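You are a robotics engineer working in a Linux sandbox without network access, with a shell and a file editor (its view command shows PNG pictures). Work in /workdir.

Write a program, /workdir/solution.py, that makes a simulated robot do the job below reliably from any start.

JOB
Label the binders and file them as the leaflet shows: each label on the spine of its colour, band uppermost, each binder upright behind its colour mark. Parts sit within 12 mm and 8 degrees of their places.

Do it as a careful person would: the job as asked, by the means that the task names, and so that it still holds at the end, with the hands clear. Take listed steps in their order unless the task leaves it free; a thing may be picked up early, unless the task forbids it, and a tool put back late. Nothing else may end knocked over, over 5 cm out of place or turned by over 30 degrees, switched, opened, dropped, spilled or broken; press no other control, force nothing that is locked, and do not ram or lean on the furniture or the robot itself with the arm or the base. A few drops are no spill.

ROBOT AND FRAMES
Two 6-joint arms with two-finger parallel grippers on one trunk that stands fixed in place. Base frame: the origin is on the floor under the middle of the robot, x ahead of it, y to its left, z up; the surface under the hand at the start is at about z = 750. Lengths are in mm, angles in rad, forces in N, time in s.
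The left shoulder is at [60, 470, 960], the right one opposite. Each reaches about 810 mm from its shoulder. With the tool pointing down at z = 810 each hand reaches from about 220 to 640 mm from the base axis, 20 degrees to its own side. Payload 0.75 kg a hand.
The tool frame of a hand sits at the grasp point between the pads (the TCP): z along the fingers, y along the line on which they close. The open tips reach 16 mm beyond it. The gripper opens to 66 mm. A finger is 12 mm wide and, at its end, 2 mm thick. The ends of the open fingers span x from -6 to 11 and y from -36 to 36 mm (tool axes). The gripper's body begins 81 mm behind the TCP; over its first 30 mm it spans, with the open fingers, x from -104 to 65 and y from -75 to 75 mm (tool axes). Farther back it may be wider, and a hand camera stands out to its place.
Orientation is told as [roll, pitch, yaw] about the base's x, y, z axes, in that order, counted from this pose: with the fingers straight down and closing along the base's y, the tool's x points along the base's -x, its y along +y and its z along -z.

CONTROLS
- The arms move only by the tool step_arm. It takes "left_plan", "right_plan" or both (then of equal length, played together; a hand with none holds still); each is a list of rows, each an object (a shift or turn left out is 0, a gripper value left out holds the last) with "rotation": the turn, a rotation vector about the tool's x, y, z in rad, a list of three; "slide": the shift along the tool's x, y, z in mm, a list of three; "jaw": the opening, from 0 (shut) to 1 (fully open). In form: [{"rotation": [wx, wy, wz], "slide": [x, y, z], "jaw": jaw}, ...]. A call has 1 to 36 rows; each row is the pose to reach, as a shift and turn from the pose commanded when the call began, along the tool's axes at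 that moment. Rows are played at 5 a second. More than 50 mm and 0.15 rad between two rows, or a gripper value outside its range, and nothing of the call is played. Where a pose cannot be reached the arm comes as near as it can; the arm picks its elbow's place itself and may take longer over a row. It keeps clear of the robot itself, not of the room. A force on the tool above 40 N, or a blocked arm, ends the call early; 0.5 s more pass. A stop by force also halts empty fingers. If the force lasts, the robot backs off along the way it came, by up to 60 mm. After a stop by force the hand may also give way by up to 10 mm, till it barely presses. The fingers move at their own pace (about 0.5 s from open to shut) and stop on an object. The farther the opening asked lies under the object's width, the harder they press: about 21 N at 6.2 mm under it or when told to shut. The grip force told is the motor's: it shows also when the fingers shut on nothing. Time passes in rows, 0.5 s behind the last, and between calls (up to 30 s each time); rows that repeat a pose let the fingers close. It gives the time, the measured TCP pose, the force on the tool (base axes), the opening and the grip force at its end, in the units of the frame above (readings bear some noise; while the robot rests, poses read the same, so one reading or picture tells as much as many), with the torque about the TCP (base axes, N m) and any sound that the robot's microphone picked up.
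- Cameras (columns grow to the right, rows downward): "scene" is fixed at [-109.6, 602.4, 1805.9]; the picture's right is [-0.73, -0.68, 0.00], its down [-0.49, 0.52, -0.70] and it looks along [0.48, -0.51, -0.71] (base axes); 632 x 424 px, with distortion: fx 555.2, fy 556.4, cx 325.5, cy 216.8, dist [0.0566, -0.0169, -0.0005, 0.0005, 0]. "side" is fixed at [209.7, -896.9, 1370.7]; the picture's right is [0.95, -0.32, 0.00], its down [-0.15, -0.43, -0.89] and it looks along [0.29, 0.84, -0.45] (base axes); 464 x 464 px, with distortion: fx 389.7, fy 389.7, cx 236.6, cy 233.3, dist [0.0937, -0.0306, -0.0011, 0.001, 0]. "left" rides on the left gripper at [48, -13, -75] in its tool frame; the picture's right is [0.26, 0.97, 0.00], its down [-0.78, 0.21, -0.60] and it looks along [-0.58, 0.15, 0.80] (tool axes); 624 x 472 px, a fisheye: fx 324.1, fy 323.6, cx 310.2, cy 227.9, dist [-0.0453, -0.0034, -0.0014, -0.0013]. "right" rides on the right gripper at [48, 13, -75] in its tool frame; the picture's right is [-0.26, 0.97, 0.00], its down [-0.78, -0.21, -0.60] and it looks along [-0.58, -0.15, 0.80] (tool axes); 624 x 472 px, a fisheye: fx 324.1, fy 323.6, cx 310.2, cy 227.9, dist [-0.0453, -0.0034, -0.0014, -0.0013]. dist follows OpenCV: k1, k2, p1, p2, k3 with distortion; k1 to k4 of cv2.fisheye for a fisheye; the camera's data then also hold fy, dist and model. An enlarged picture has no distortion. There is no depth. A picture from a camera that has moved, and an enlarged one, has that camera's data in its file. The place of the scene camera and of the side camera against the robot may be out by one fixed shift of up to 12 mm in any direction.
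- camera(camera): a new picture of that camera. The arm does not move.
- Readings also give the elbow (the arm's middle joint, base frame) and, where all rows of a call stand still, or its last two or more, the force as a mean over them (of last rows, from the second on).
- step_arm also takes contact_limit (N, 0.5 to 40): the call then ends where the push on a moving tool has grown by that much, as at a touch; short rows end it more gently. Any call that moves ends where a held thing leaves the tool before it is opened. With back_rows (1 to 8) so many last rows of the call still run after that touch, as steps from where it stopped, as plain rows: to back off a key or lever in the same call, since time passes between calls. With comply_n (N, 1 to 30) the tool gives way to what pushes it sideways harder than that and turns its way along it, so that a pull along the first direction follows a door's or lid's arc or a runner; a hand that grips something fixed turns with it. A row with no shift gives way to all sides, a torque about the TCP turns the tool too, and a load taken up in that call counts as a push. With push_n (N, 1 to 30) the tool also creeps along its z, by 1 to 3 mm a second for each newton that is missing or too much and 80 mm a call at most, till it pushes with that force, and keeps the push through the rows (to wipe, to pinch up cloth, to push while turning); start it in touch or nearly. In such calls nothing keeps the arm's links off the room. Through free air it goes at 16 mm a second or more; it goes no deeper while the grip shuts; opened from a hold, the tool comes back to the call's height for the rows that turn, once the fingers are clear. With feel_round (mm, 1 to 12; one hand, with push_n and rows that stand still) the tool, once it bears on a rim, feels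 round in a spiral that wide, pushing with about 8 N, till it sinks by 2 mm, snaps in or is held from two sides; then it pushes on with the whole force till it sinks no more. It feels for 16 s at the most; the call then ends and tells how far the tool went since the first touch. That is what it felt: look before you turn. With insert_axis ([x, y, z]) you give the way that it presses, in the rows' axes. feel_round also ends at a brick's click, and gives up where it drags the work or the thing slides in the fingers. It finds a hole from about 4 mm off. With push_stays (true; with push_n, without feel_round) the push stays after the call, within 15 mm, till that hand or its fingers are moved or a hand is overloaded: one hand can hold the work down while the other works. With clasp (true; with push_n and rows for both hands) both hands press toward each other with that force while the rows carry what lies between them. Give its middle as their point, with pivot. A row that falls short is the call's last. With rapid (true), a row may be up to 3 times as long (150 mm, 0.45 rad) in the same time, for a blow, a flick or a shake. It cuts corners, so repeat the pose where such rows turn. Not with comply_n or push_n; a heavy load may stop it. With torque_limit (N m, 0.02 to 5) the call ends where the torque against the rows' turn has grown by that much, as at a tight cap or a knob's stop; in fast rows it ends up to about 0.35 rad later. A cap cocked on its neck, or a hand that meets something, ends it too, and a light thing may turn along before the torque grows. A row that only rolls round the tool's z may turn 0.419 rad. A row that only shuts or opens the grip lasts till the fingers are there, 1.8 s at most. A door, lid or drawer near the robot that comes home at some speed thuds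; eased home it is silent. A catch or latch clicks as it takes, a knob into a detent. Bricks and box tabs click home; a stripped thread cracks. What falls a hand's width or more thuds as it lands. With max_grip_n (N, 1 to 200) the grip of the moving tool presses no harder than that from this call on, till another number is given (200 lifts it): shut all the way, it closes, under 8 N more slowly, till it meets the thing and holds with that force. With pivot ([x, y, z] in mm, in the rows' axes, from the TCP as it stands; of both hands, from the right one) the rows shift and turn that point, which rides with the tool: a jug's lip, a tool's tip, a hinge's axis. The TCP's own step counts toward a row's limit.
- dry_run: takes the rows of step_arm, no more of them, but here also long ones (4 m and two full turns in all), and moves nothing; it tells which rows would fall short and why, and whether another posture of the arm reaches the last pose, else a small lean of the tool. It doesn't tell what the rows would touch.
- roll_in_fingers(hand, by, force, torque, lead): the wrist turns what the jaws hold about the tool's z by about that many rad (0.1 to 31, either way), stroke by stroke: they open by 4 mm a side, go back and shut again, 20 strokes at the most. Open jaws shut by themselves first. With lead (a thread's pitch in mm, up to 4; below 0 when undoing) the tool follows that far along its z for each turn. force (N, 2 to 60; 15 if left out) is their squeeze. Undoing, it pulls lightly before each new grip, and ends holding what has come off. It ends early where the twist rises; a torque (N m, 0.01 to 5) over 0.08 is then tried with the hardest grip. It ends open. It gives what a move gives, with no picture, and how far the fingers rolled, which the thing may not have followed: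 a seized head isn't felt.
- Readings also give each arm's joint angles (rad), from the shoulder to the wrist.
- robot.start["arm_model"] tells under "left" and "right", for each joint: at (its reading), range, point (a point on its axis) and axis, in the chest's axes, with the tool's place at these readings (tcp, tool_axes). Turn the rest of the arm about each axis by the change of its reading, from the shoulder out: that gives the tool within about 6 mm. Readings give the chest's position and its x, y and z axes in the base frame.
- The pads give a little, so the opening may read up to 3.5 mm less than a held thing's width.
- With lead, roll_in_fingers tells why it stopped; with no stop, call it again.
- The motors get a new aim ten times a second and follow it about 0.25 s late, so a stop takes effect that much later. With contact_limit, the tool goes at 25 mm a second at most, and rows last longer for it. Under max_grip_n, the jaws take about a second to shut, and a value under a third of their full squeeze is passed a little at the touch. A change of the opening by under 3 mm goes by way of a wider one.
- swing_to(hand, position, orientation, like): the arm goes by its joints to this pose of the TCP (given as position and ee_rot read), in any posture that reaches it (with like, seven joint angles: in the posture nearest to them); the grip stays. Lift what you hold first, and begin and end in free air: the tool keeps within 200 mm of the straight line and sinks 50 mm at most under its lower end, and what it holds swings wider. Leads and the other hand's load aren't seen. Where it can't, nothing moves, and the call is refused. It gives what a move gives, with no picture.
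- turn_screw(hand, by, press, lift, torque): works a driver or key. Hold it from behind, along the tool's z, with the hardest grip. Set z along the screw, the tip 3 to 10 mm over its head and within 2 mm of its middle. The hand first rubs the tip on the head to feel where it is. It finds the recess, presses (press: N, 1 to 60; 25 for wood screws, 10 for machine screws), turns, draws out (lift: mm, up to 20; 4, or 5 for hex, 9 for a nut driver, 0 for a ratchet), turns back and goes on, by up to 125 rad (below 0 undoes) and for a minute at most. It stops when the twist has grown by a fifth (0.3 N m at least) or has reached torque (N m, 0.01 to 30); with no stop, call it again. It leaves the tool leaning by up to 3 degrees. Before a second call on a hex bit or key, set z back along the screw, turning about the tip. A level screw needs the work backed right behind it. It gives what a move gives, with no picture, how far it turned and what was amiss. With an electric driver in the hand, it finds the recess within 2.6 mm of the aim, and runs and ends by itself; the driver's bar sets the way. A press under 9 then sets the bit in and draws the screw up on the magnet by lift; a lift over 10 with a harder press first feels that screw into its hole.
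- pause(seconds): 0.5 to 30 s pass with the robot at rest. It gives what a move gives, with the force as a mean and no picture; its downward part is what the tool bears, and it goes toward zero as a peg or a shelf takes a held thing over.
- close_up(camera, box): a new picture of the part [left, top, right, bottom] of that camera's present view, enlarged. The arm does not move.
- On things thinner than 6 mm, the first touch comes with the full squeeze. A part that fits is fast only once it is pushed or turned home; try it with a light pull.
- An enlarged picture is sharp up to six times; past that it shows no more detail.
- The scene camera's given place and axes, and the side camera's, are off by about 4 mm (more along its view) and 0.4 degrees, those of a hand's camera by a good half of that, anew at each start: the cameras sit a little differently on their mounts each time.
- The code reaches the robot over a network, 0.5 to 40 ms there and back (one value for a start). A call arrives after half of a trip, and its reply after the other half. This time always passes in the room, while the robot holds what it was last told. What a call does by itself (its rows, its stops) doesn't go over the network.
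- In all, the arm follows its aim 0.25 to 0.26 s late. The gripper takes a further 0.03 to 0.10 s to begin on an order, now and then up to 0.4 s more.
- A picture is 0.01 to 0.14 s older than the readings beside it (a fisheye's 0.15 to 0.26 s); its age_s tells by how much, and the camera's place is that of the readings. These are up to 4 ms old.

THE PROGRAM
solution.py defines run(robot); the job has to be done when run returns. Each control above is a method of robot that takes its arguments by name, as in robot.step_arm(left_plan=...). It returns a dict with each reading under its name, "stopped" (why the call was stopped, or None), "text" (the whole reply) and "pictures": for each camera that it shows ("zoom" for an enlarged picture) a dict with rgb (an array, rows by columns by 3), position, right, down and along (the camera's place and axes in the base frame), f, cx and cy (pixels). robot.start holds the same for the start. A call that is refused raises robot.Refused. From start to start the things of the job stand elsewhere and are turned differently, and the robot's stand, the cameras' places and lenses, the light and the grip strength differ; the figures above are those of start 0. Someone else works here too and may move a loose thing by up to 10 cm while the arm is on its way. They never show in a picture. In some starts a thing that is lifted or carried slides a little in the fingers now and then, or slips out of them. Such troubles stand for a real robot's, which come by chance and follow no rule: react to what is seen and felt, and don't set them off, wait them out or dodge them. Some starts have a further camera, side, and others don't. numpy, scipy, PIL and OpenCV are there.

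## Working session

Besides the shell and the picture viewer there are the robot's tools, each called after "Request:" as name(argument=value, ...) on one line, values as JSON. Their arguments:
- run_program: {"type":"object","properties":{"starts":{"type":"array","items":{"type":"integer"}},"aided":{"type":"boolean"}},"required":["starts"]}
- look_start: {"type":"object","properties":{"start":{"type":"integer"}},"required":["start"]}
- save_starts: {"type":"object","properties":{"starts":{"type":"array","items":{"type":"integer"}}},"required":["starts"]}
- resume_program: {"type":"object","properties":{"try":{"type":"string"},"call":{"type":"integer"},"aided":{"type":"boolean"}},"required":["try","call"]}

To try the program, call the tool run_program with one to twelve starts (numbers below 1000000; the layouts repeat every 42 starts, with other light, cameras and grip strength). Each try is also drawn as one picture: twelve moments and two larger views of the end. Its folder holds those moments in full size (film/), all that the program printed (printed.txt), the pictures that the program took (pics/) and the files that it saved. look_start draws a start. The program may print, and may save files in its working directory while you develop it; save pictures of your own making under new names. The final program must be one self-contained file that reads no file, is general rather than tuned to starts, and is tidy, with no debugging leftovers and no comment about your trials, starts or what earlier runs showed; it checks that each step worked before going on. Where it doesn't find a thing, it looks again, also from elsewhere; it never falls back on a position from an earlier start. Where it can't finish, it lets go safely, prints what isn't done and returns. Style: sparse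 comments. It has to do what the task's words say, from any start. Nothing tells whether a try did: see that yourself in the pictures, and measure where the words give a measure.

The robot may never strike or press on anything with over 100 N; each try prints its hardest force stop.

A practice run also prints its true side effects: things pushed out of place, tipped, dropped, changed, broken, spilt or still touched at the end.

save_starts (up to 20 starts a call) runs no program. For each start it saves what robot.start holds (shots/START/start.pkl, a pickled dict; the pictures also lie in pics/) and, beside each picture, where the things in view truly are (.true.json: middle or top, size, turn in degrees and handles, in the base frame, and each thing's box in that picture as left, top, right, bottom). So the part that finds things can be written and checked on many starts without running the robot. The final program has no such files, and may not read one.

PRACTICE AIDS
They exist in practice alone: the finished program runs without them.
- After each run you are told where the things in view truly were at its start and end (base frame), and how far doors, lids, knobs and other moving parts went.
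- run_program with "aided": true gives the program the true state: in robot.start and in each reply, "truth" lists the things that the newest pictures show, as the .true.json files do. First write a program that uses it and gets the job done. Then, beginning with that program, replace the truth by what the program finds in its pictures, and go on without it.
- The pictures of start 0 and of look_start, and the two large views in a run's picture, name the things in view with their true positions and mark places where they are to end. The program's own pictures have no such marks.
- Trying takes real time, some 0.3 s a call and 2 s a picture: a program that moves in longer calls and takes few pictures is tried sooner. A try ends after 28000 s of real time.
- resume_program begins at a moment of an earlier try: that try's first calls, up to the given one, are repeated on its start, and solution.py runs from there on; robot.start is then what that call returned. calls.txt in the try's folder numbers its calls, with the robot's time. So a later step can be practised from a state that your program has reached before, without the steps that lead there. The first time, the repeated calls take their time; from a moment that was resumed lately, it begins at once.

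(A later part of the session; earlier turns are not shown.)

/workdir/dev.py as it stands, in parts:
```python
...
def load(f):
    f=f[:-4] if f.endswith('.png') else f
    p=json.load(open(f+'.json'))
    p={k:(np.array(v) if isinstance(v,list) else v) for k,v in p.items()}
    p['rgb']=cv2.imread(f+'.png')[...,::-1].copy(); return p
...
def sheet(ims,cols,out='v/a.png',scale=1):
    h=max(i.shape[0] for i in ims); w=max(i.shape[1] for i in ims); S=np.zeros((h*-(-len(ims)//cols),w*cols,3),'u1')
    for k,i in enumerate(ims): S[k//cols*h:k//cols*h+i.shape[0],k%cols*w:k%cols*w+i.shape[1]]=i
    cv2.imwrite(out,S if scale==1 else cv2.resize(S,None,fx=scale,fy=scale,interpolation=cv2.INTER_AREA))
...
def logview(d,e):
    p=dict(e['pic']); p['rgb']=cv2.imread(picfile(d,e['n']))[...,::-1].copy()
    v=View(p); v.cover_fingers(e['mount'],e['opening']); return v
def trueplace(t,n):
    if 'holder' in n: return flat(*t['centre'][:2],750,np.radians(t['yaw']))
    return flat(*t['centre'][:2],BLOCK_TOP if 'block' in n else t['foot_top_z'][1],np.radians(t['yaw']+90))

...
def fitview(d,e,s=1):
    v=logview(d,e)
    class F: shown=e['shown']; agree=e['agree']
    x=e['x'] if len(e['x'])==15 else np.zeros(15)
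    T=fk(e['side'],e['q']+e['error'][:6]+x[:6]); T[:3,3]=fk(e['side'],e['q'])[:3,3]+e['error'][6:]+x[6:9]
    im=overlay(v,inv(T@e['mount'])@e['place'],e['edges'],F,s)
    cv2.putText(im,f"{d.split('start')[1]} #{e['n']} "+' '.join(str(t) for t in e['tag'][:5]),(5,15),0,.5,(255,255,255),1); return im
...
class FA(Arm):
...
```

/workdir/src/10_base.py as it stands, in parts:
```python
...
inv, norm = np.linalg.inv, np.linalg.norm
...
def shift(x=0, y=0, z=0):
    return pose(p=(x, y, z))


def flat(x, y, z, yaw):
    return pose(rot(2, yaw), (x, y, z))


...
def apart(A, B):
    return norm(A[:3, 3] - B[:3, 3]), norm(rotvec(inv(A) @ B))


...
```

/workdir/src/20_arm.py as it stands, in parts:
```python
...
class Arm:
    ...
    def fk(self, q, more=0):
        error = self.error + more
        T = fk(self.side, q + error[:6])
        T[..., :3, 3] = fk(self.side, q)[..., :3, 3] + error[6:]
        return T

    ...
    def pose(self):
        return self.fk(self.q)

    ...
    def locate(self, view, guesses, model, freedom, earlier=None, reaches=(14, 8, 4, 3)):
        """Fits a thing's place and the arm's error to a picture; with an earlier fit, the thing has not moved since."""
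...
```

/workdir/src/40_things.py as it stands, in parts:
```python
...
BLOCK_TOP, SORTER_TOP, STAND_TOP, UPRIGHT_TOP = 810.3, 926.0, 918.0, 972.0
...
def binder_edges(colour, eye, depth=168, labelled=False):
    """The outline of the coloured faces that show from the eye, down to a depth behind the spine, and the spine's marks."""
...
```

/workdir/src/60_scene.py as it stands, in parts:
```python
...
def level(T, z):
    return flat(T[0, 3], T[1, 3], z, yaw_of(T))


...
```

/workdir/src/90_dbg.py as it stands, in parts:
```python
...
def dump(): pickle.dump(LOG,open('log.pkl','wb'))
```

```bash
cd /workdir; tail -22 runs/025_start5/dbg.txt | cut -c1-200; tail -28 runs/025_start1/dbg.txt | cut -c1-200; tail -22 runs/025_start20/dbg.txt | cut -c1-200
```

```text
binder orange 21 191 0.85 32 64 0 | err [-1.9  3. ] 0.9 #35
===== red 
station 0.7189281553593558 [280. -60.] -95.0 
binder red 4 96 0.96 0 25 0 | err [-2.5  2.3] 0.6 #39
  home 4.0 0.4 
at binder l 54.3 [498.5 215.3 920.8] e [ 1.  -0.   2.1] 0.4 F [ 1.  -0.2  2.8] o 36.0 0.2   
shut l 55.5 [497.8 215.6 920.7] e [0.3 0.3 2. ] 0.2 F [-4.8  2.5 -0.1] o 21.4 31.5   
lifted l 57.6 [ 482.4  213.8 1034.3]  F [ 0.5 -1.1  3. ] o 0.0 24.3 stopped in row 9 (left hand): the held thing left the tool; the commanded pose is now the   
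Traceback (most recent call last):
  File "solution.py", line 1443, in run
    S.take_binder(c,st); S.set_down(S.left,c,st); S.see_binder(S.left,S.left.view(),c)
                         ~~~~~~~~~~^^^^^^^^^^^^^
  File "solution.py", line 1280, in set_down
    self.go(arm, lifted(place, 35) @ inv(arm.load))
    ~~~~~~~^^^^^^^^^^^^^^^^^^^^^^^^^^^^^^^^^^^^^^^^
  File "solution.py", line 898, in go
    if not arm.follow(route(arm, q, boxes), *pace, jaw=jaw):
                      ~~~~~^^^^^^^^^^^^^^^
  File "solution.py", line 759, in route
    raise Trouble(f'the {arm.side} arm finds no free way')
<run_path>.Trouble: the left arm finds no free way
 
at top r 161.1 [ 265.9 -165.3  884.5] e [-0.1 -0.4 -0.2] 0.2 F [-4.  -3.9  3.9] o 40.0 0.1   
tipped r 165.7 [281.9   2.7 994.7]  F [ -5.2 -11.1  -4.4] o 21.6 33.1   
over station r 171.5 [ 272.1 -119.5  971. ]  F [-0.3 -3.  -0.7] o 21.2 32.5   
down r 172.8 [ 271.  -117.6  960.8] e [-0.4  1.9  2.2] 0.6 F [-0.3 -0.3  6.4] o 21.6 33.1   
upright orange 4 230 0.77 0 [ 311.2 -152.8]  #130
   true ('orange spine label', [246.0, -107.0, 899.0], -130.0, 90) ('orange binder', [311.0, -160.0, 861.0], -130.0, 0) 
filing 0.6009870383666893 -35.4350288425444 -45.0 [(-84, 145), (-60, 90), (-40, 52)] 
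upright orange 4 94 0.73 1 [ 311.1 -156.6]  #133
  home 7.2 0.4 
   true ('orange binder', [311.0, -160.0, 861.0], -130.0, 0) 
at top r 184.8 [ 339.2 -180.5  955.2] e [ 0.9 -1.1 -1. ] 0.2 F [4.6 1.3 1.3] o 39.6 0.2   
Traceback (most recent call last):
  File "solution.py", line 1445, in run
    S.stand_upright(c); S.file(c)
                        ~~~~~~^^^
  File "solution.py", line 1385, in file
    if not self.home_in(arm, lambda: way()[0], self.see_holder, abreast=False):
           ~~~~~~~~~~~~^^^^^^^^^^^^^^^^^^^^^^^^^^^^^^^^^^^^^^^^^^^^^^^^^^^^^^^
  File "solution.py", line 1122, in home_in
    self.go(arm, goal() @ aside, jaw)
    ~~~~~~~^^^^^^^^^^^^^^^^^^^^^^^^^^
  File "solution.py", line 898, in go
    if not arm.follow(route(arm, q, boxes), *pace, jaw=jaw):
                      ~~~~~^^^^^^^^^^^^^^^
  File "solution.py", line 759, in route
    raise Trouble(f'the {arm.side} arm finds no free way')
<run_path>.Trouble: the right arm finds no free way
 
label blue 56 1.0 [ 1.8 -0.6] -0.6  #191
   true ('blue spine label', [280.0, -96.0, 918.0], 174.0, 0) ('blue binder', [284.0, -56.0, 834.0], 174.0, 90) 
binder blue 4 78 0.68 0 31 1 | err [2.  7.6] 1.3 #194
label blue 56 1.0 [ 1.7 -0.7] -0.6  #194
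pressed r 251.8 [282.4 -91.5 934.6] e [0.8 1.4 1.3] 1.4 F [ 0.6 -1.5 19. ] o 0.0 26.2   
pressed r 257.3 [284.4 -68.7 934.4] e [0.8 2.3 1.1] 1.5 F [ 1.2  2.8 15.3] o 0.0 25.6   
pressed r 262.4 [ 282.9 -114.4  934.5] e [3.3 0.4 1.2] 1.3 F [ 0.9  0.1 17.1] o 0.0 25.2   
binder blue 4 79 0.7 0 32 1 | err [3.7 7.9] 1.3 #214
label blue 56 1.0 [ 1.7 -0.7] -0.6  #214
   true ('blue spine label', [280.0, -97.0, 918.0], 174.0, 0) ('blue binder', [284.0, -57.0, 834.0], 174.0, 90) 
upright 1.0 [ 310. -152.  972.] -40.0 
binder blue 4 47 0.47 0 37 1 | err [3.5 8.9] 1.6 #217
binder blue 10 68 0.47 0 65 1 | err [-9.5 -5.8] 0.2 #217
binder blue 21 76 0.41 10 31 0 | err [ -23.9 -120.1] 2.0 #217
Traceback (most recent call last):
  File "solution.py", line 1445, in run
    S.stand_upright(c); S.file(c)
    ~~~~~~~~~~~~~~~^^^
  File "solution.py", line 1356, in stand_upright
    raise Trouble(f'the {colour} binder is not where it was')
<run_path>.Trouble: the blue binder is not where it was
 
```

```bash
cd /workdir; ls runs/025_start5 runs/025_start5/film; cat runs/025_start5/printed.txt | cut -c1-1500; tail -8 runs/025_start5/calls.txt
```

```text
runs/025_start5:
calls.txt
dbg.txt
film
film.png
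log.pkl
pics
printed.txt
solution.py

runs/025_start5/film:
00_0s.png
01_5s.png
02_11s.png
03_18s.png
04_25s.png
05_33s.png
06_41s.png
07_47s.png
08_53s.png
09_58s.png
10_68s.png
11_68s.png
FAILED red the left arm finds no free way ['set_down', 'go', 'route']
39 50.4 s camera
40 51.1 s step_arm
41 51.9 s step_arm
42 52.6 s step_arm
43 54.3 s step_arm
44 55.5 s step_arm
45 57.6 s step_arm
46 68.1 s pause
```

View /workdir/runs/025_start5/film.png

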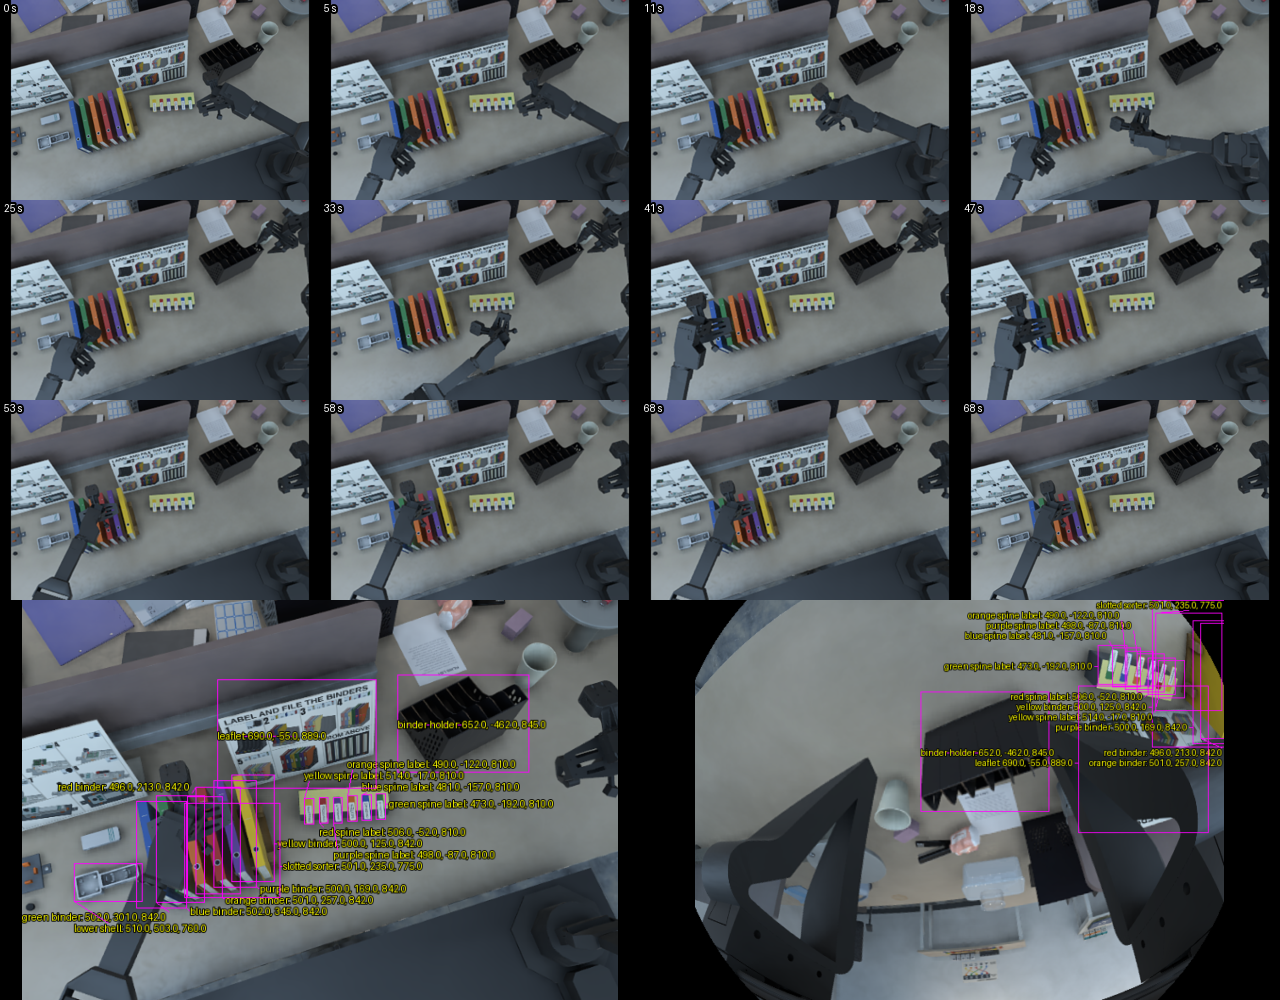

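```bash
cd /workdir; cat > /tmp/d.py <<'E'
exec(open('dev.py').read())
d='runs/025_start20'; L=pickle.load(open(d+'/log.pkl','rb'))
es=[e for e in L if e['n']==217]; prev=[e for e in L if e['n']==214][0]
ims=[fitview(d,e) for e in es[:2]]
e=es[0]; v=logview(d,e); A=FA(e); print(np.sqrt(np.diag(A.doubt))*1000, e['q'], prev['q'])
was=level(prev['place'],STAND_TOP)
A.doubt=A.doubt+np.diag(np.square([0,0,0,.02,.02,.01,3,3,5]))
f=A.locate(v,[was@shift(x,y) for x in (0,-14,14) for y in (0,-9,9,-18,18)],lambda T,eye:(binder_edges('blue',eye,168,True),()),(10,10,.7,.03,.004,.04))
print(f.count,f.share,f.x[:6]*1000,f.x[6:12],f.place[:2,3]-(284,-57))
e2=dict(e,x=f.x,place=f.place,edges=f.edges,shown=f.shown,agree=f.agree); ims.append(fitview(d,e2))
sheet(ims,3)
E
python3 /tmp/d.py
```

```text
[  11.4   15.8   15.8   21.3   26.2   14.7 2962.  2955.3 2365.7] [ 0.5 -0.1  2.6  1.6  0.8  0.8] [ 1.   0.3  1.4 -0.   1.4  2.7]
145 0.8333333333333334 [ 0.2 -5.6 -5.6 27.9 26.7  2. ] [ 0.8  0.5  9.7  3.4 -2.9 -0.2] [-17.4   6.1]
```

View /workdir/v/a.png

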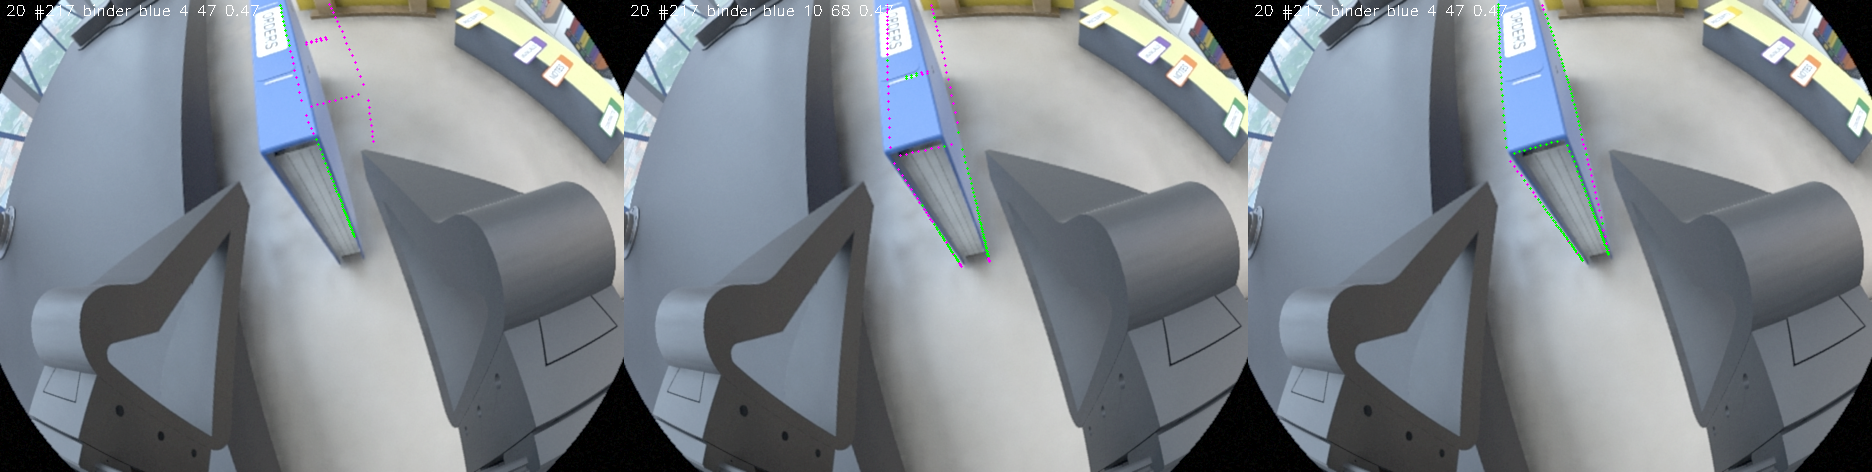

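```bash
cd /workdir; cat fit_err.py | head -30; cat > /tmp/e.py <<'E'
exec(open('dev.py').read())
D={}
for d in sorted(glob.glob('runs/02[345]_*')):
    L=pickle.load(open(d+'/log.pkl','rb'))
    for e in L:
        n=e['name']; 
        if e['tag'][0]=='upright': n=e['tag'][1]+' binder'
        if n not in e['true'] or len(e['x'])!=15: continue
        cnt=e['agree'].sum(); sh=cnt/max(1,e['shown'].sum())
        if cnt<70 or sh<.66: continue
        t=e['true'][n]
        if e['tag'][0]=='upright': Tt=flat(*t['centre'][:2],972,np.radians(t['yaw']+90))
        else: Tt=trueplace(t,n)
        if apart(Tt,e['place'])[0]>25 or apart(Tt,e['place'])[1]>.15: continue
        x=e['x']; T=fk(e['side'],e['q']+e['error'][:6]+x[:6]); T[:3,3]=fk(e['side'],e['q'])[:3,3]+e['error'][6:]+x[6:9]
        true=Tt@inv(e['place'])@T; read=fk(e['side'],e['q'])
        D.setdefault((d[5:],e['side']),[]).append(dict(q=e['q'],dp=true[:3,3]-read[:3,3],dr=Rotation.from_matrix(true[:3,:3]@read[:3,:3].T).as_rotvec(),tag=e['tag'][0],n=e['n'],dist=norm(Tt[:3,3]-true[:3,3]),load=e['load'] is not None,cnt=cnt))
pickle.dump(D,open('/tmp/errs.pkl','wb'))
for k in [('025_start20','right'),('025_start25','right')]:
    print(k)
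    for r in D[k]: print(r['n'],r['tag'],r['cnt'],round(r['dist']),np.round(r['q'],2).tolist(),r['dp'],np.degrees(r['dr']),r['load'])
print({k:len(v) for k,v in D.items()})
E
python3 /tmp/e.py
```

```text
exec(open('/workdir/dev.py').read())
np.set_printoptions(precision=0)
for d in sorted(glob.glob('runs/021*')):
    L=pickle.load(open(d+'/log.pkl','rb')); by={}
    for e in L:
        if e['agree'].sum()/max(1,e['shown'].sum())>.65 and e['name'] in e['true']: by.setdefault(e['n'],{})[e['name']]=e
    for n,es in by.items():
        e=list(es.values())[-1]; v=logview(d,e)
        if 'binder' in e['name'] and 'holder' not in e['name'] and len(es)<3: continue
        E=np.vstack([moved(trueplace(x['true'][k],k),x['edges'].astype(float)) for k,x in es.items()])
        C=trueplace(e['true'][e['name']],e['name'])@inv(e['place'])@fk(e['side'],e['q']+e['x'][:6])
        f=v.fit(E,lambda x:inv(C@nudged(x)@e['mount']),np.diag(np.square([30,30,30,.1,.1,.1])),(12,6,3,3))
        T=C@nudged(f.x); R=fk(e['side'],e['motors'])
        print(d[9:],e['side'][0],n,e['name'][:8],round(f.share,2),'dq',1000*(ik(e['side'],T)-e['motors']),'dp',T[:3,3]-R[:3,3],'dr',1000*rotvec(T@inv(R)),'q',np.degrees(e['motors']))
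('025_start20', 'right')
14 block 410 370 [0.92, 0.26, 1.09, -0.06, 1.68, 0.51] [-4.  -2.7  0.1] [ 1.5  3.  -2.3] False
17 block 415 219 [0.58, 0.74, 0.63, 0.14, 1.51, 0.09] [ 0.2 -5.9  3.1] [ 3.   2.9 -1.9] False
20 block 411 261 [1.3, 0.33, 1.76, -1.23, 0.99, -1.63] [  8.3 -17.   -1. ] [ 1.7  3.6 -4.7] False
23 holder 553 502 [0.3, -0.14, 1.19, -0.13, 1.89, 0.25] [-4.  -0.1  0.6] [ 3.5  1.3 -1.2] False
26 holder 519 353 [-0.44, 0.55, 0.89, 0.61, 1.92, 0.49] [-0.3 -3.2  5.2] [ 4.   0.  -1.7] False
58 block 277 108 [0.94, 0.87, 0.94, -0.3, 0.98, 0.59] [ 3.2 -8.  -2.2] [ 2.   3.4 -3.8] False
61 block 286 81 [0.88, 0.85, 0.98, -0.27, 0.96, 0.52] [ 3.  -8.2 -2.2] [ 2.2  3.3 -3.8] False
81 binder 99 61 [1.15, 0.66, 0.92, -0.21, 1.92, 2.75] [-0.2 -7.6  1.1] [ 0.6  2.7 -2.2] False
84 binder 112 83 [1.08, 0.27, 1.45, -0.06, 1.41, 2.7] [-1.6 -7.1  0.6] [ 0.8  2.8 -2.7] False
104 binder 111 86 [1.08, 0.27, 1.44, -0.06, 1.41, 2.7] [-1.5 -7.1  0.5] [ 0.9  3.3 -3.4] False
107 binder 138 141 [0.54, -0.13, 2.57, 1.52, 0.72, 0.87] [9.1 1.  3. ] [ 2.   2.5 -4.5] False
110 binder 87 149 [0.55, -0.16, 2.61, 1.53, 0.72, 0.86] [9.7 1.7 3. ] [ 2.   2.6 -4.4] False
125 upright 213 150 [0.89, 0.13, 1.23, 0.21, 1.78, 2.05] [-0.  -5.4  1.8] [ 1.3  3.5 -1.4] False
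128 upright 112 54 [1.04, -0.03, 1.73, -0.07, 1.42, 2.07] [-2.  -5.1  1. ] [ 1.1  3.6 -2.7] False
135 holder 108 337 [0.41, 0.22, 1.29, -0.07, 1.62, 0.51] [-1.2  0.1  0.7] [ 3.   2.4 -2.8] True
144 holder 304 240 [0.31, 0.56, 1.05, -0.07, 1.5, 0.4] [-0.2 -2.7  0.6] [ 3.5  1.8 -3. ] True
148 holder 328 285 [0.31, 0.56, 0.89, -0.07, 1.65, 0.41] [-0.1 -2.7  0.6] [ 3.5  1.8 -2.4] False
172 block 232 81 [0.69, 0.78, 1.07, -0.15, 1.01, 0.28] [ 1.4 -7.  -0.9] [ 2.7  2.7 -3.8] False
194 binder 78 85 [1.06, 0.29, 1.41, -0.04, 1.44, 2.67] [-8.7 -5.9  0.4] [ 0.6 -2.2 -3.4] False
214 binder 79 87 [1.04, 0.28, 1.42, -0.02, 1.44, 2.67] [-11.   -6.    0.3] [ 0.6 -3.5 -3.4] False
('025_start25', 'right')
11 block 415 333 [0.93, 0.26, 1.1, -0.06, 1.68, 0.51] [-1.5 -1.1  0.9] [-0.9 -0.7 -2.3] False
14 block 414 256 [0.23, 0.39, 1.22, 0.54, 1.5, 0.28] [-3.1 -0.6  1.3] [-1.5  1.  -1.3] False
17 block 415 262 [1.12, 0.73, 0.68, -0.5, 1.84, 1.31] [-0.   0.4  2.2] [-0.5 -1.6 -2.5] False
20 holder 424 557 [0.23, -0.16, 1.21, -0.02, 1.89, 0.19] [-4.4  7.6  2.2] [-1.   0.4 -2.8] False
23 holder 315 319 [-0.52, 0.51, 1.0, 0.49, 1.66, -0.57] [-2.1  3.8 -1. ] [-0.4  2.1 -1.1] False
38 holder 127 155 [0.26, 0.65, 1.51, -0.77, 1.32, 2.15] [2.3 1.1 2.5] [-1.5 -1.2 -1.5] False
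47 holder 556 349 [0.1, -0.13, 1.68, -0.15, 1.24, 2.51] [ 1.1 -0.9  1.3] [-0.5  0.6 -2.1] False
87 binder 71 59 [1.1, 0.56, 1.08, -0.09, 1.78, 2.68] [-1.6 -2.3  1.4] [-1.5 -4.8 -1.7] False
90 binder 109 84 [1.02, 0.26, 1.47, 0.04, 1.41, 2.62] [ 1.8 -2.7  0.5] [-1.5 -0.7 -1.4] False
112 binder 89 86 [1.02, 0.24, 1.49, 0.04, 1.41, 2.62] [ 0.9 -3.   0.5] [-1.4 -1.1 -1.5] False
115 binder 89 143 [0.51, -0.11, 2.57, 1.57, 0.75, 0.86] [-3.   1.9  1.4] [0.3 1.2 0.5] False
132 upright 214 123 [0.86, 0.51, 0.83, 0.27, 2.05, 2.19] [ 1.3 -1.4 -0.1] [-2.1 -0.6 -0.9] False
135 upright 155 39 [0.78, -0.06, 1.91, 0.57, 1.18, 1.62] [ 0.2 -2.1 -1.4] [-1.6  0.8 -0.2] False
142 holder 83 350 [-0.04, 0.76, 0.48, 0.57, 1.85, 1.67] [ 0.2 -0.4 -1.3] [-0.9  1.6 -1.6] True
151 holder 106 240 [-0.21, 0.75, 0.81, 0.53, 1.67, 1.36] [-0.7  1.  -1.5] [-0.7  1.7 -1. ] True
155 holder 119 277 [-0.25, 0.81, 0.57, 0.54, 1.84, 1.41] [-0.9  0.6 -1.4] [-0.7  1.7 -1.3] False
179 block 186 86 [0.79, 0.5, 1.58, -0.28, 0.97, 1.31] [ 1.8 -0.5  0.4] [-1.1 -0.9 -1.8] False
194 binder 75 62 [1.1, 0.5, 1.15, -0.08, 1.72, 2.7] [-2.2 -1.9  0.9] [-1.6 -4.6 -1.8] False
197 binder 91 84 [1.02, 0.25, 1.48, 0.04, 1.41, 2.61] [ 0.1 -1.9  0.1] [-1.6 -1.6 -1.7] False
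216 binder 91 86 [1.02, 0.25, 1.47, 0.04, 1.42, 2.62] [ 0.4 -2.1 -0.1] [-1.7 -1.6 -1.4] False
219 binder 93 143 [0.51, -0.12, 2.58, 1.56, 0.74, 0.86] [-2.1  3.2 -0. ] [1.4 1.3 0.7] False
236 upright 198 123 [0.86, 0.51, 0.83, 0.26, 2.05, 2.19] [ 2.1 -2.9 -0.7] [-2.  -0.5 -1.7] False
239 upright 134 57 [1.01, 0.02, 1.65, 0.02, 1.45, 2.0] [ 3.1 -2.9 -0.1] [-1.2 -0.5 -1.9] False
247 holder 71 330 [0.07, 0.57, 0.73, 0.01, 1.83, 1.61] [0.3 1.2 0.1] [-0.5  0.8 -1.7] True
256 holder 170 227 [-0.11, 0.53, 1.11, 0.03, 1.49, 1.43] [-0.2  0.7  0.8] [-0.9  0.6 -1.7] True
260 holder 193 270 [-0.11, 0.52, 0.97, 0.02, 1.63, 1.43] [-0.6  0.5  1.2] [-1.   0.6 -1.9] False
306 binder 89 88 [0.99, 0.29, 1.4, 0.01, 1.43, 1.99] [ 2.2 -3.   0.4] [-1.  -0.5 -1.2] False
326 binder 90 82 [0.99, 0.32, 1.38, 0.02, 1.44, 1.96] [ 1.7 -2.6  0.2] [-1.1 -0.5 -1.2] False
329 binder 107 144 [0.36, 0.37, 1.85, 0.97, 1.33, 0.9] [-2.7  1.3 -0.5] [-1.3  1.4  0.6] False
346 upright 211 151 [0.85, 0.17, 1.17, 0.29, 1.82, 2.03] [ 1.8 -3.  -2.1] [-1.6  0.  -1.6] False
349 upright 127 55 [1.0, 0.01, 1.68, 0.01, 1.45, 2.01] [ 2.9 -3.3 -0.9] [-0.9 -0.5 -1.6] False
{('023_start16', 'right'): 8, ('023_start16', 'left'): 12, ('023_start20', 'right'): 7, ('023_start20', 'left'): 12, ('023_start7', 'right'): 6, ('023_start7', 'left'): 11, ('024_start16', 'right'): 23, ('024_start16', 'left'): 18, ('024_start20', 'right'): 8, ('024_start20', 'left'): 10, ('024_start7', 'right'): 14, ('024_start7', 'left'): 13, ('025_start1', 'right'): 13, ('025_start1', 'left'): 10, ('025_start10', 'right'): 7, ('025_start10', 'left'): 12, ('025_start2', 'right'): 15, ('025_start2', 'left'): 10, ('025_start20', 'right'): 20, ('025_start20', 'left'): 10, ('025_start25', 'right'): 31, ('025_start25', 'left'): 15, ('025_start3', 'right'): 14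, ('025_start3', 'left'): 10, ('025_start5', 'right'): 5, ('025_start5', 'left'): 10, ('025_start7', 'right'): 47, ('025_start7', 'left'): 21}
```

```bash
cd /workdir; cat > /tmp/f.py <<'E'
exec(open('dev.py').read())
from scipy.optimize import least_squares
D=pickle.load(open('/tmp/errs.pkl','rb'))
def models(name,side,q,p):
    if name=='cur':
        T=fk(side,q+p[:6]); T[:,:3,3]=fk(side,q)[:,:3,3]+p[6:9]*1000
    if name=='joint':
        T=fk(side,q+p[:6])
    if name=='joint+base':
        T=fk(side,q+p[:6]); T[:,:3,3]+=p[6:9]*1000
    if name=='joint+tool':
        T=fk(side,q+p[:6])@shift(*p[6:9]*1000)
    if name=='joint+toolrot':
        T=fk(side,q+p[:6])@pose(Rotation.from_rotvec(p[6:9]).as_matrix())
    if name=='both':
        T=fk(side,q+p[:6]); T[:,:3,3]=fk(side,q+p[6:12])[:,:3,3]
    return T
for name in ('cur','joint','joint+base','joint+tool','joint+toolrot','both'):
    tot=[];totr=[]
    print(name)
    for k,rs in D.items():
        rs=[r for r in rs if r['cnt']>100 and not(r['tag']=='binder' and r['cnt']<105)]
        if len(rs)<10: continue
        q=np.array([r['q'] for r in rs]); dp=np.array([r['dp'] for r in rs]); dr=np.array([r['dr'] for r in rs]); sig=np.array([1+r['dist']/250 for r in rs])
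        R0=fk(k[1],q)
        def res(p,raw=False):
            T=models(name,k[1],q,p); a=T[:,:3,3]-R0[:,:3,3]-dp; b=Rotation.from_matrix(T[:,:3,:3]@np.swapaxes(R0[:,:3,:3],1,2)).as_rotvec()-dr
            return (a,b) if raw else np.r_[(a/sig[:,None]).ravel(),b.ravel()/.01,p/.1]
        p=least_squares(res,np.zeros(12),loss='soft_l1').x; a,b=res(p,True); tot.append(a); totr.append(b)
        if name in('joint','both','joint+base') and k[1]=='right': print('  ',k,len(rs),(p*1000).round().tolist(),a.std(0),np.degrees(b.std(0)))
    print(' rms',np.sqrt((np.vstack(tot)**2).mean(0)),np.abs(np.vstack(tot)).max(0),np.degrees(np.sqrt((np.vstack(totr)**2).mean(0))))
E
python3 /tmp/f.py
```

```text
cur
 rms [2.5 2.6 1.4] [ 9.4 11.2  5.4] [0.4 0.4 0.3]
joint
   ('024_start16', 'right') 18 [-4.0, -5.0, 5.0, 7.0, -8.0, 52.0, 0.0, 0.0, 0.0, 0.0, 0.0, 0.0] [1.4 1.1 1. ] [0.3 0.2 0.3]
   ('024_start7', 'right') 14 [-4.0, -10.0, 13.0, 21.0, -16.0, 33.0, 0.0, 0.0, 0.0, 0.0, 0.0, 0.0] [1.5 1.8 1.1] [0.2 0.4 0.5]
   ('025_start1', 'right') 11 [-22.0, -3.0, -2.0, 43.0, 17.0, -11.0, 0.0, 0.0, 0.0, 0.0, 0.0, 0.0] [2.  1.5 2. ] [0.4 0.3 0.4]
   ('025_start2', 'right') 14 [18.0, 6.0, -8.0, -49.0, 4.0, -51.0, 0.0, 0.0, 0.0, 0.0, 0.0, 0.0] [1.6 3.6 2.7] [0.5 0.7 0.6]
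   ('025_start20', 'right') 16 [-28.0, -5.0, 5.0, 60.0, 13.0, 21.0, 0.0, 0.0, 0.0, 0.0, 0.0, 0.0] [1.4 1.9 2. ] [0.3 0.3 0.3]
   ('025_start25', 'right') 20 [5.0, 6.0, -10.0, -21.0, 16.0, 36.0, 0.0, 0.0, 0.0, 0.0, 0.0, 0.0] [1.4 2.5 1.1] [0.2 0.2 0.3]
   ('025_start3', 'right') 14 [-11.0, -5.0, 6.0, 24.0, 1.0, -34.0, 0.0, 0.0, 0.0, 0.0, 0.0, 0.0] [1.7 1.4 1. ] [0.3 0.3 0.3]
   ('025_start7', 'right') 35 [-5.0, -10.0, 14.0, 21.0, -19.0, 32.0, 0.0, 0.0, 0.0, 0.0, 0.0, 0.0] [1.4 1.2 1.1] [0.2 0.4 0.2]
 rms [1.5 2.3 1.5] [ 4.6 11.2  6.8] [0.4 0.4 0.4]
joint+base
   ('024_start16', 'right') 18 [-4.0, -2.0, 2.0, 7.0, -9.0, 52.0, -1.0, -1.0, 0.0, 0.0, 0.0, 0.0] [1.4 1.  0.9] [0.3 0.2 0.3]
   ('024_start7', 'right') 14 [-7.0, -2.0, 5.0, 20.0, -19.0, 31.0, -3.0, -1.0, 2.0, 0.0, 0.0, 0.0] [1.5 1.  0.7] [0.2 0.4 0.4]
   ('025_start1', 'right') 11 [-12.0, -5.0, -2.0, 43.0, 19.0, -2.0, 4.0, -4.0, -1.0, 0.0, 0.0, 0.0] [1.6 1.2 2.1] [0.3 0.3 0.4]
   ('025_start2', 'right') 14 [14.0, -9.0, 7.0, -47.0, 6.0, -54.0, 2.0, 5.0, -1.0, 0.0, 0.0, 0.0] [1.6 2.7 1.8] [0.5 0.8 0.6]
   ('025_start20', 'right') 16 [-20.0, -8.0, 8.0, 61.0, 14.0, 29.0, 4.0, -3.0, -1.0, 0.0, 0.0, 0.0] [1.1 1.5 2. ] [0.3 0.3 0.3]
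   ('025_start25', 'right') 20 [5.0, -4.0, -3.0, -20.0, 20.0, 37.0, 3.0, 2.0, -2.0, 0.0, 0.0, 0.0] [1.2 2.1 1.2] [0.2 0.2 0.3]
   ('025_start3', 'right') 14 [-7.0, -8.0, 9.0, 24.0, 1.0, -30.0, 2.0, -1.0, -0.0, 0.0, 0.0, 0.0] [1.5 1.4 1. ] [0.3 0.3 0.3]
   ('025_start7', 'right') 35 [-3.0, -4.0, 0.0, 20.0, -15.0, 34.0, -2.0, -2.0, -1.0, 0.0, 0.0, 0.0] [0.9 0.9 0.9] [0.2 0.4 0.3]
 rms [1.2 1.8 1.3] [4.3 9.1 5.8] [0.4 0.4 0.4]
joint+tool
 rms [1.4 1.9 1.4] [5.  8.1 8. ] [0.4 0.4 0.4]
joint+toolrot
 rms [1.5 2.2 1.5] [ 4.7 11.3  7. ] [0.4 0.4 0.3]
both
   ('024_start16', 'right') 18 [-3.0, 1.0, 1.0, 8.0, -11.0, 53.0, 0.0, -1.0, -1.0, -1.0, -0.0, 0.0] [1.3 1.  1. ] [0.3 0.2 0.3]
   ('024_start7', 'right') 14 [-9.0, 3.0, 3.0, 20.0, -23.0, 28.0, -3.0, -6.0, 6.0, 19.0, -7.0, 0.0] [1.5 1.7 0.8] [0.2 0.4 0.4]
   ('025_start1', 'right') 11 [-8.0, -7.0, -7.0, 47.0, 26.0, 3.0, -19.0, -6.0, 2.0, 34.0, 9.0, 0.0] [2.1 1.5 1.5] [0.3 0.3 0.4]
   ('025_start2', 'right') 14 [16.0, 2.0, 2.0, -51.0, -2.0, -52.0, 18.0, 9.0, -14.0, -49.0, 12.0, 0.0] [1.7 3.1 2.9] [0.5 0.7 0.6]
   ('025_start20', 'right') 16 [-24.0, 2.0, 2.0, 63.0, 9.0, 25.0, -22.0, -1.0, -1.0, 41.0, 20.0, 0.0] [1.6 2.  1.2] [0.2 0.3 0.3]
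   ('025_start25', 'right') 20 [1.0, -5.0, -5.0, -20.0, 23.0, 33.0, 6.0, 1.0, -3.0, -22.0, 7.0, 0.0] [1.4 2.5 1. ] [0.2 0.2 0.2]
   ('025_start3', 'right') 14 [-6.0, 1.0, 1.0, 25.0, 0.0, -29.0, -11.0, -7.0, 9.0, 24.0, -2.0, 0.0] [1.7 1.4 0.9] [0.3 0.3 0.3]
   ('025_start7', 'right') 35 [-5.0, 2.0, 2.0, 20.0, -24.0, 32.0, -4.0, -4.0, 5.0, 20.0, -6.0, 0.0] [1.3 1.  1. ] [0.2 0.4 0.2]
 rms [1.5 2.1 1.2] [ 4.8 10.1  6.7] [0.4 0.4 0.3]
```

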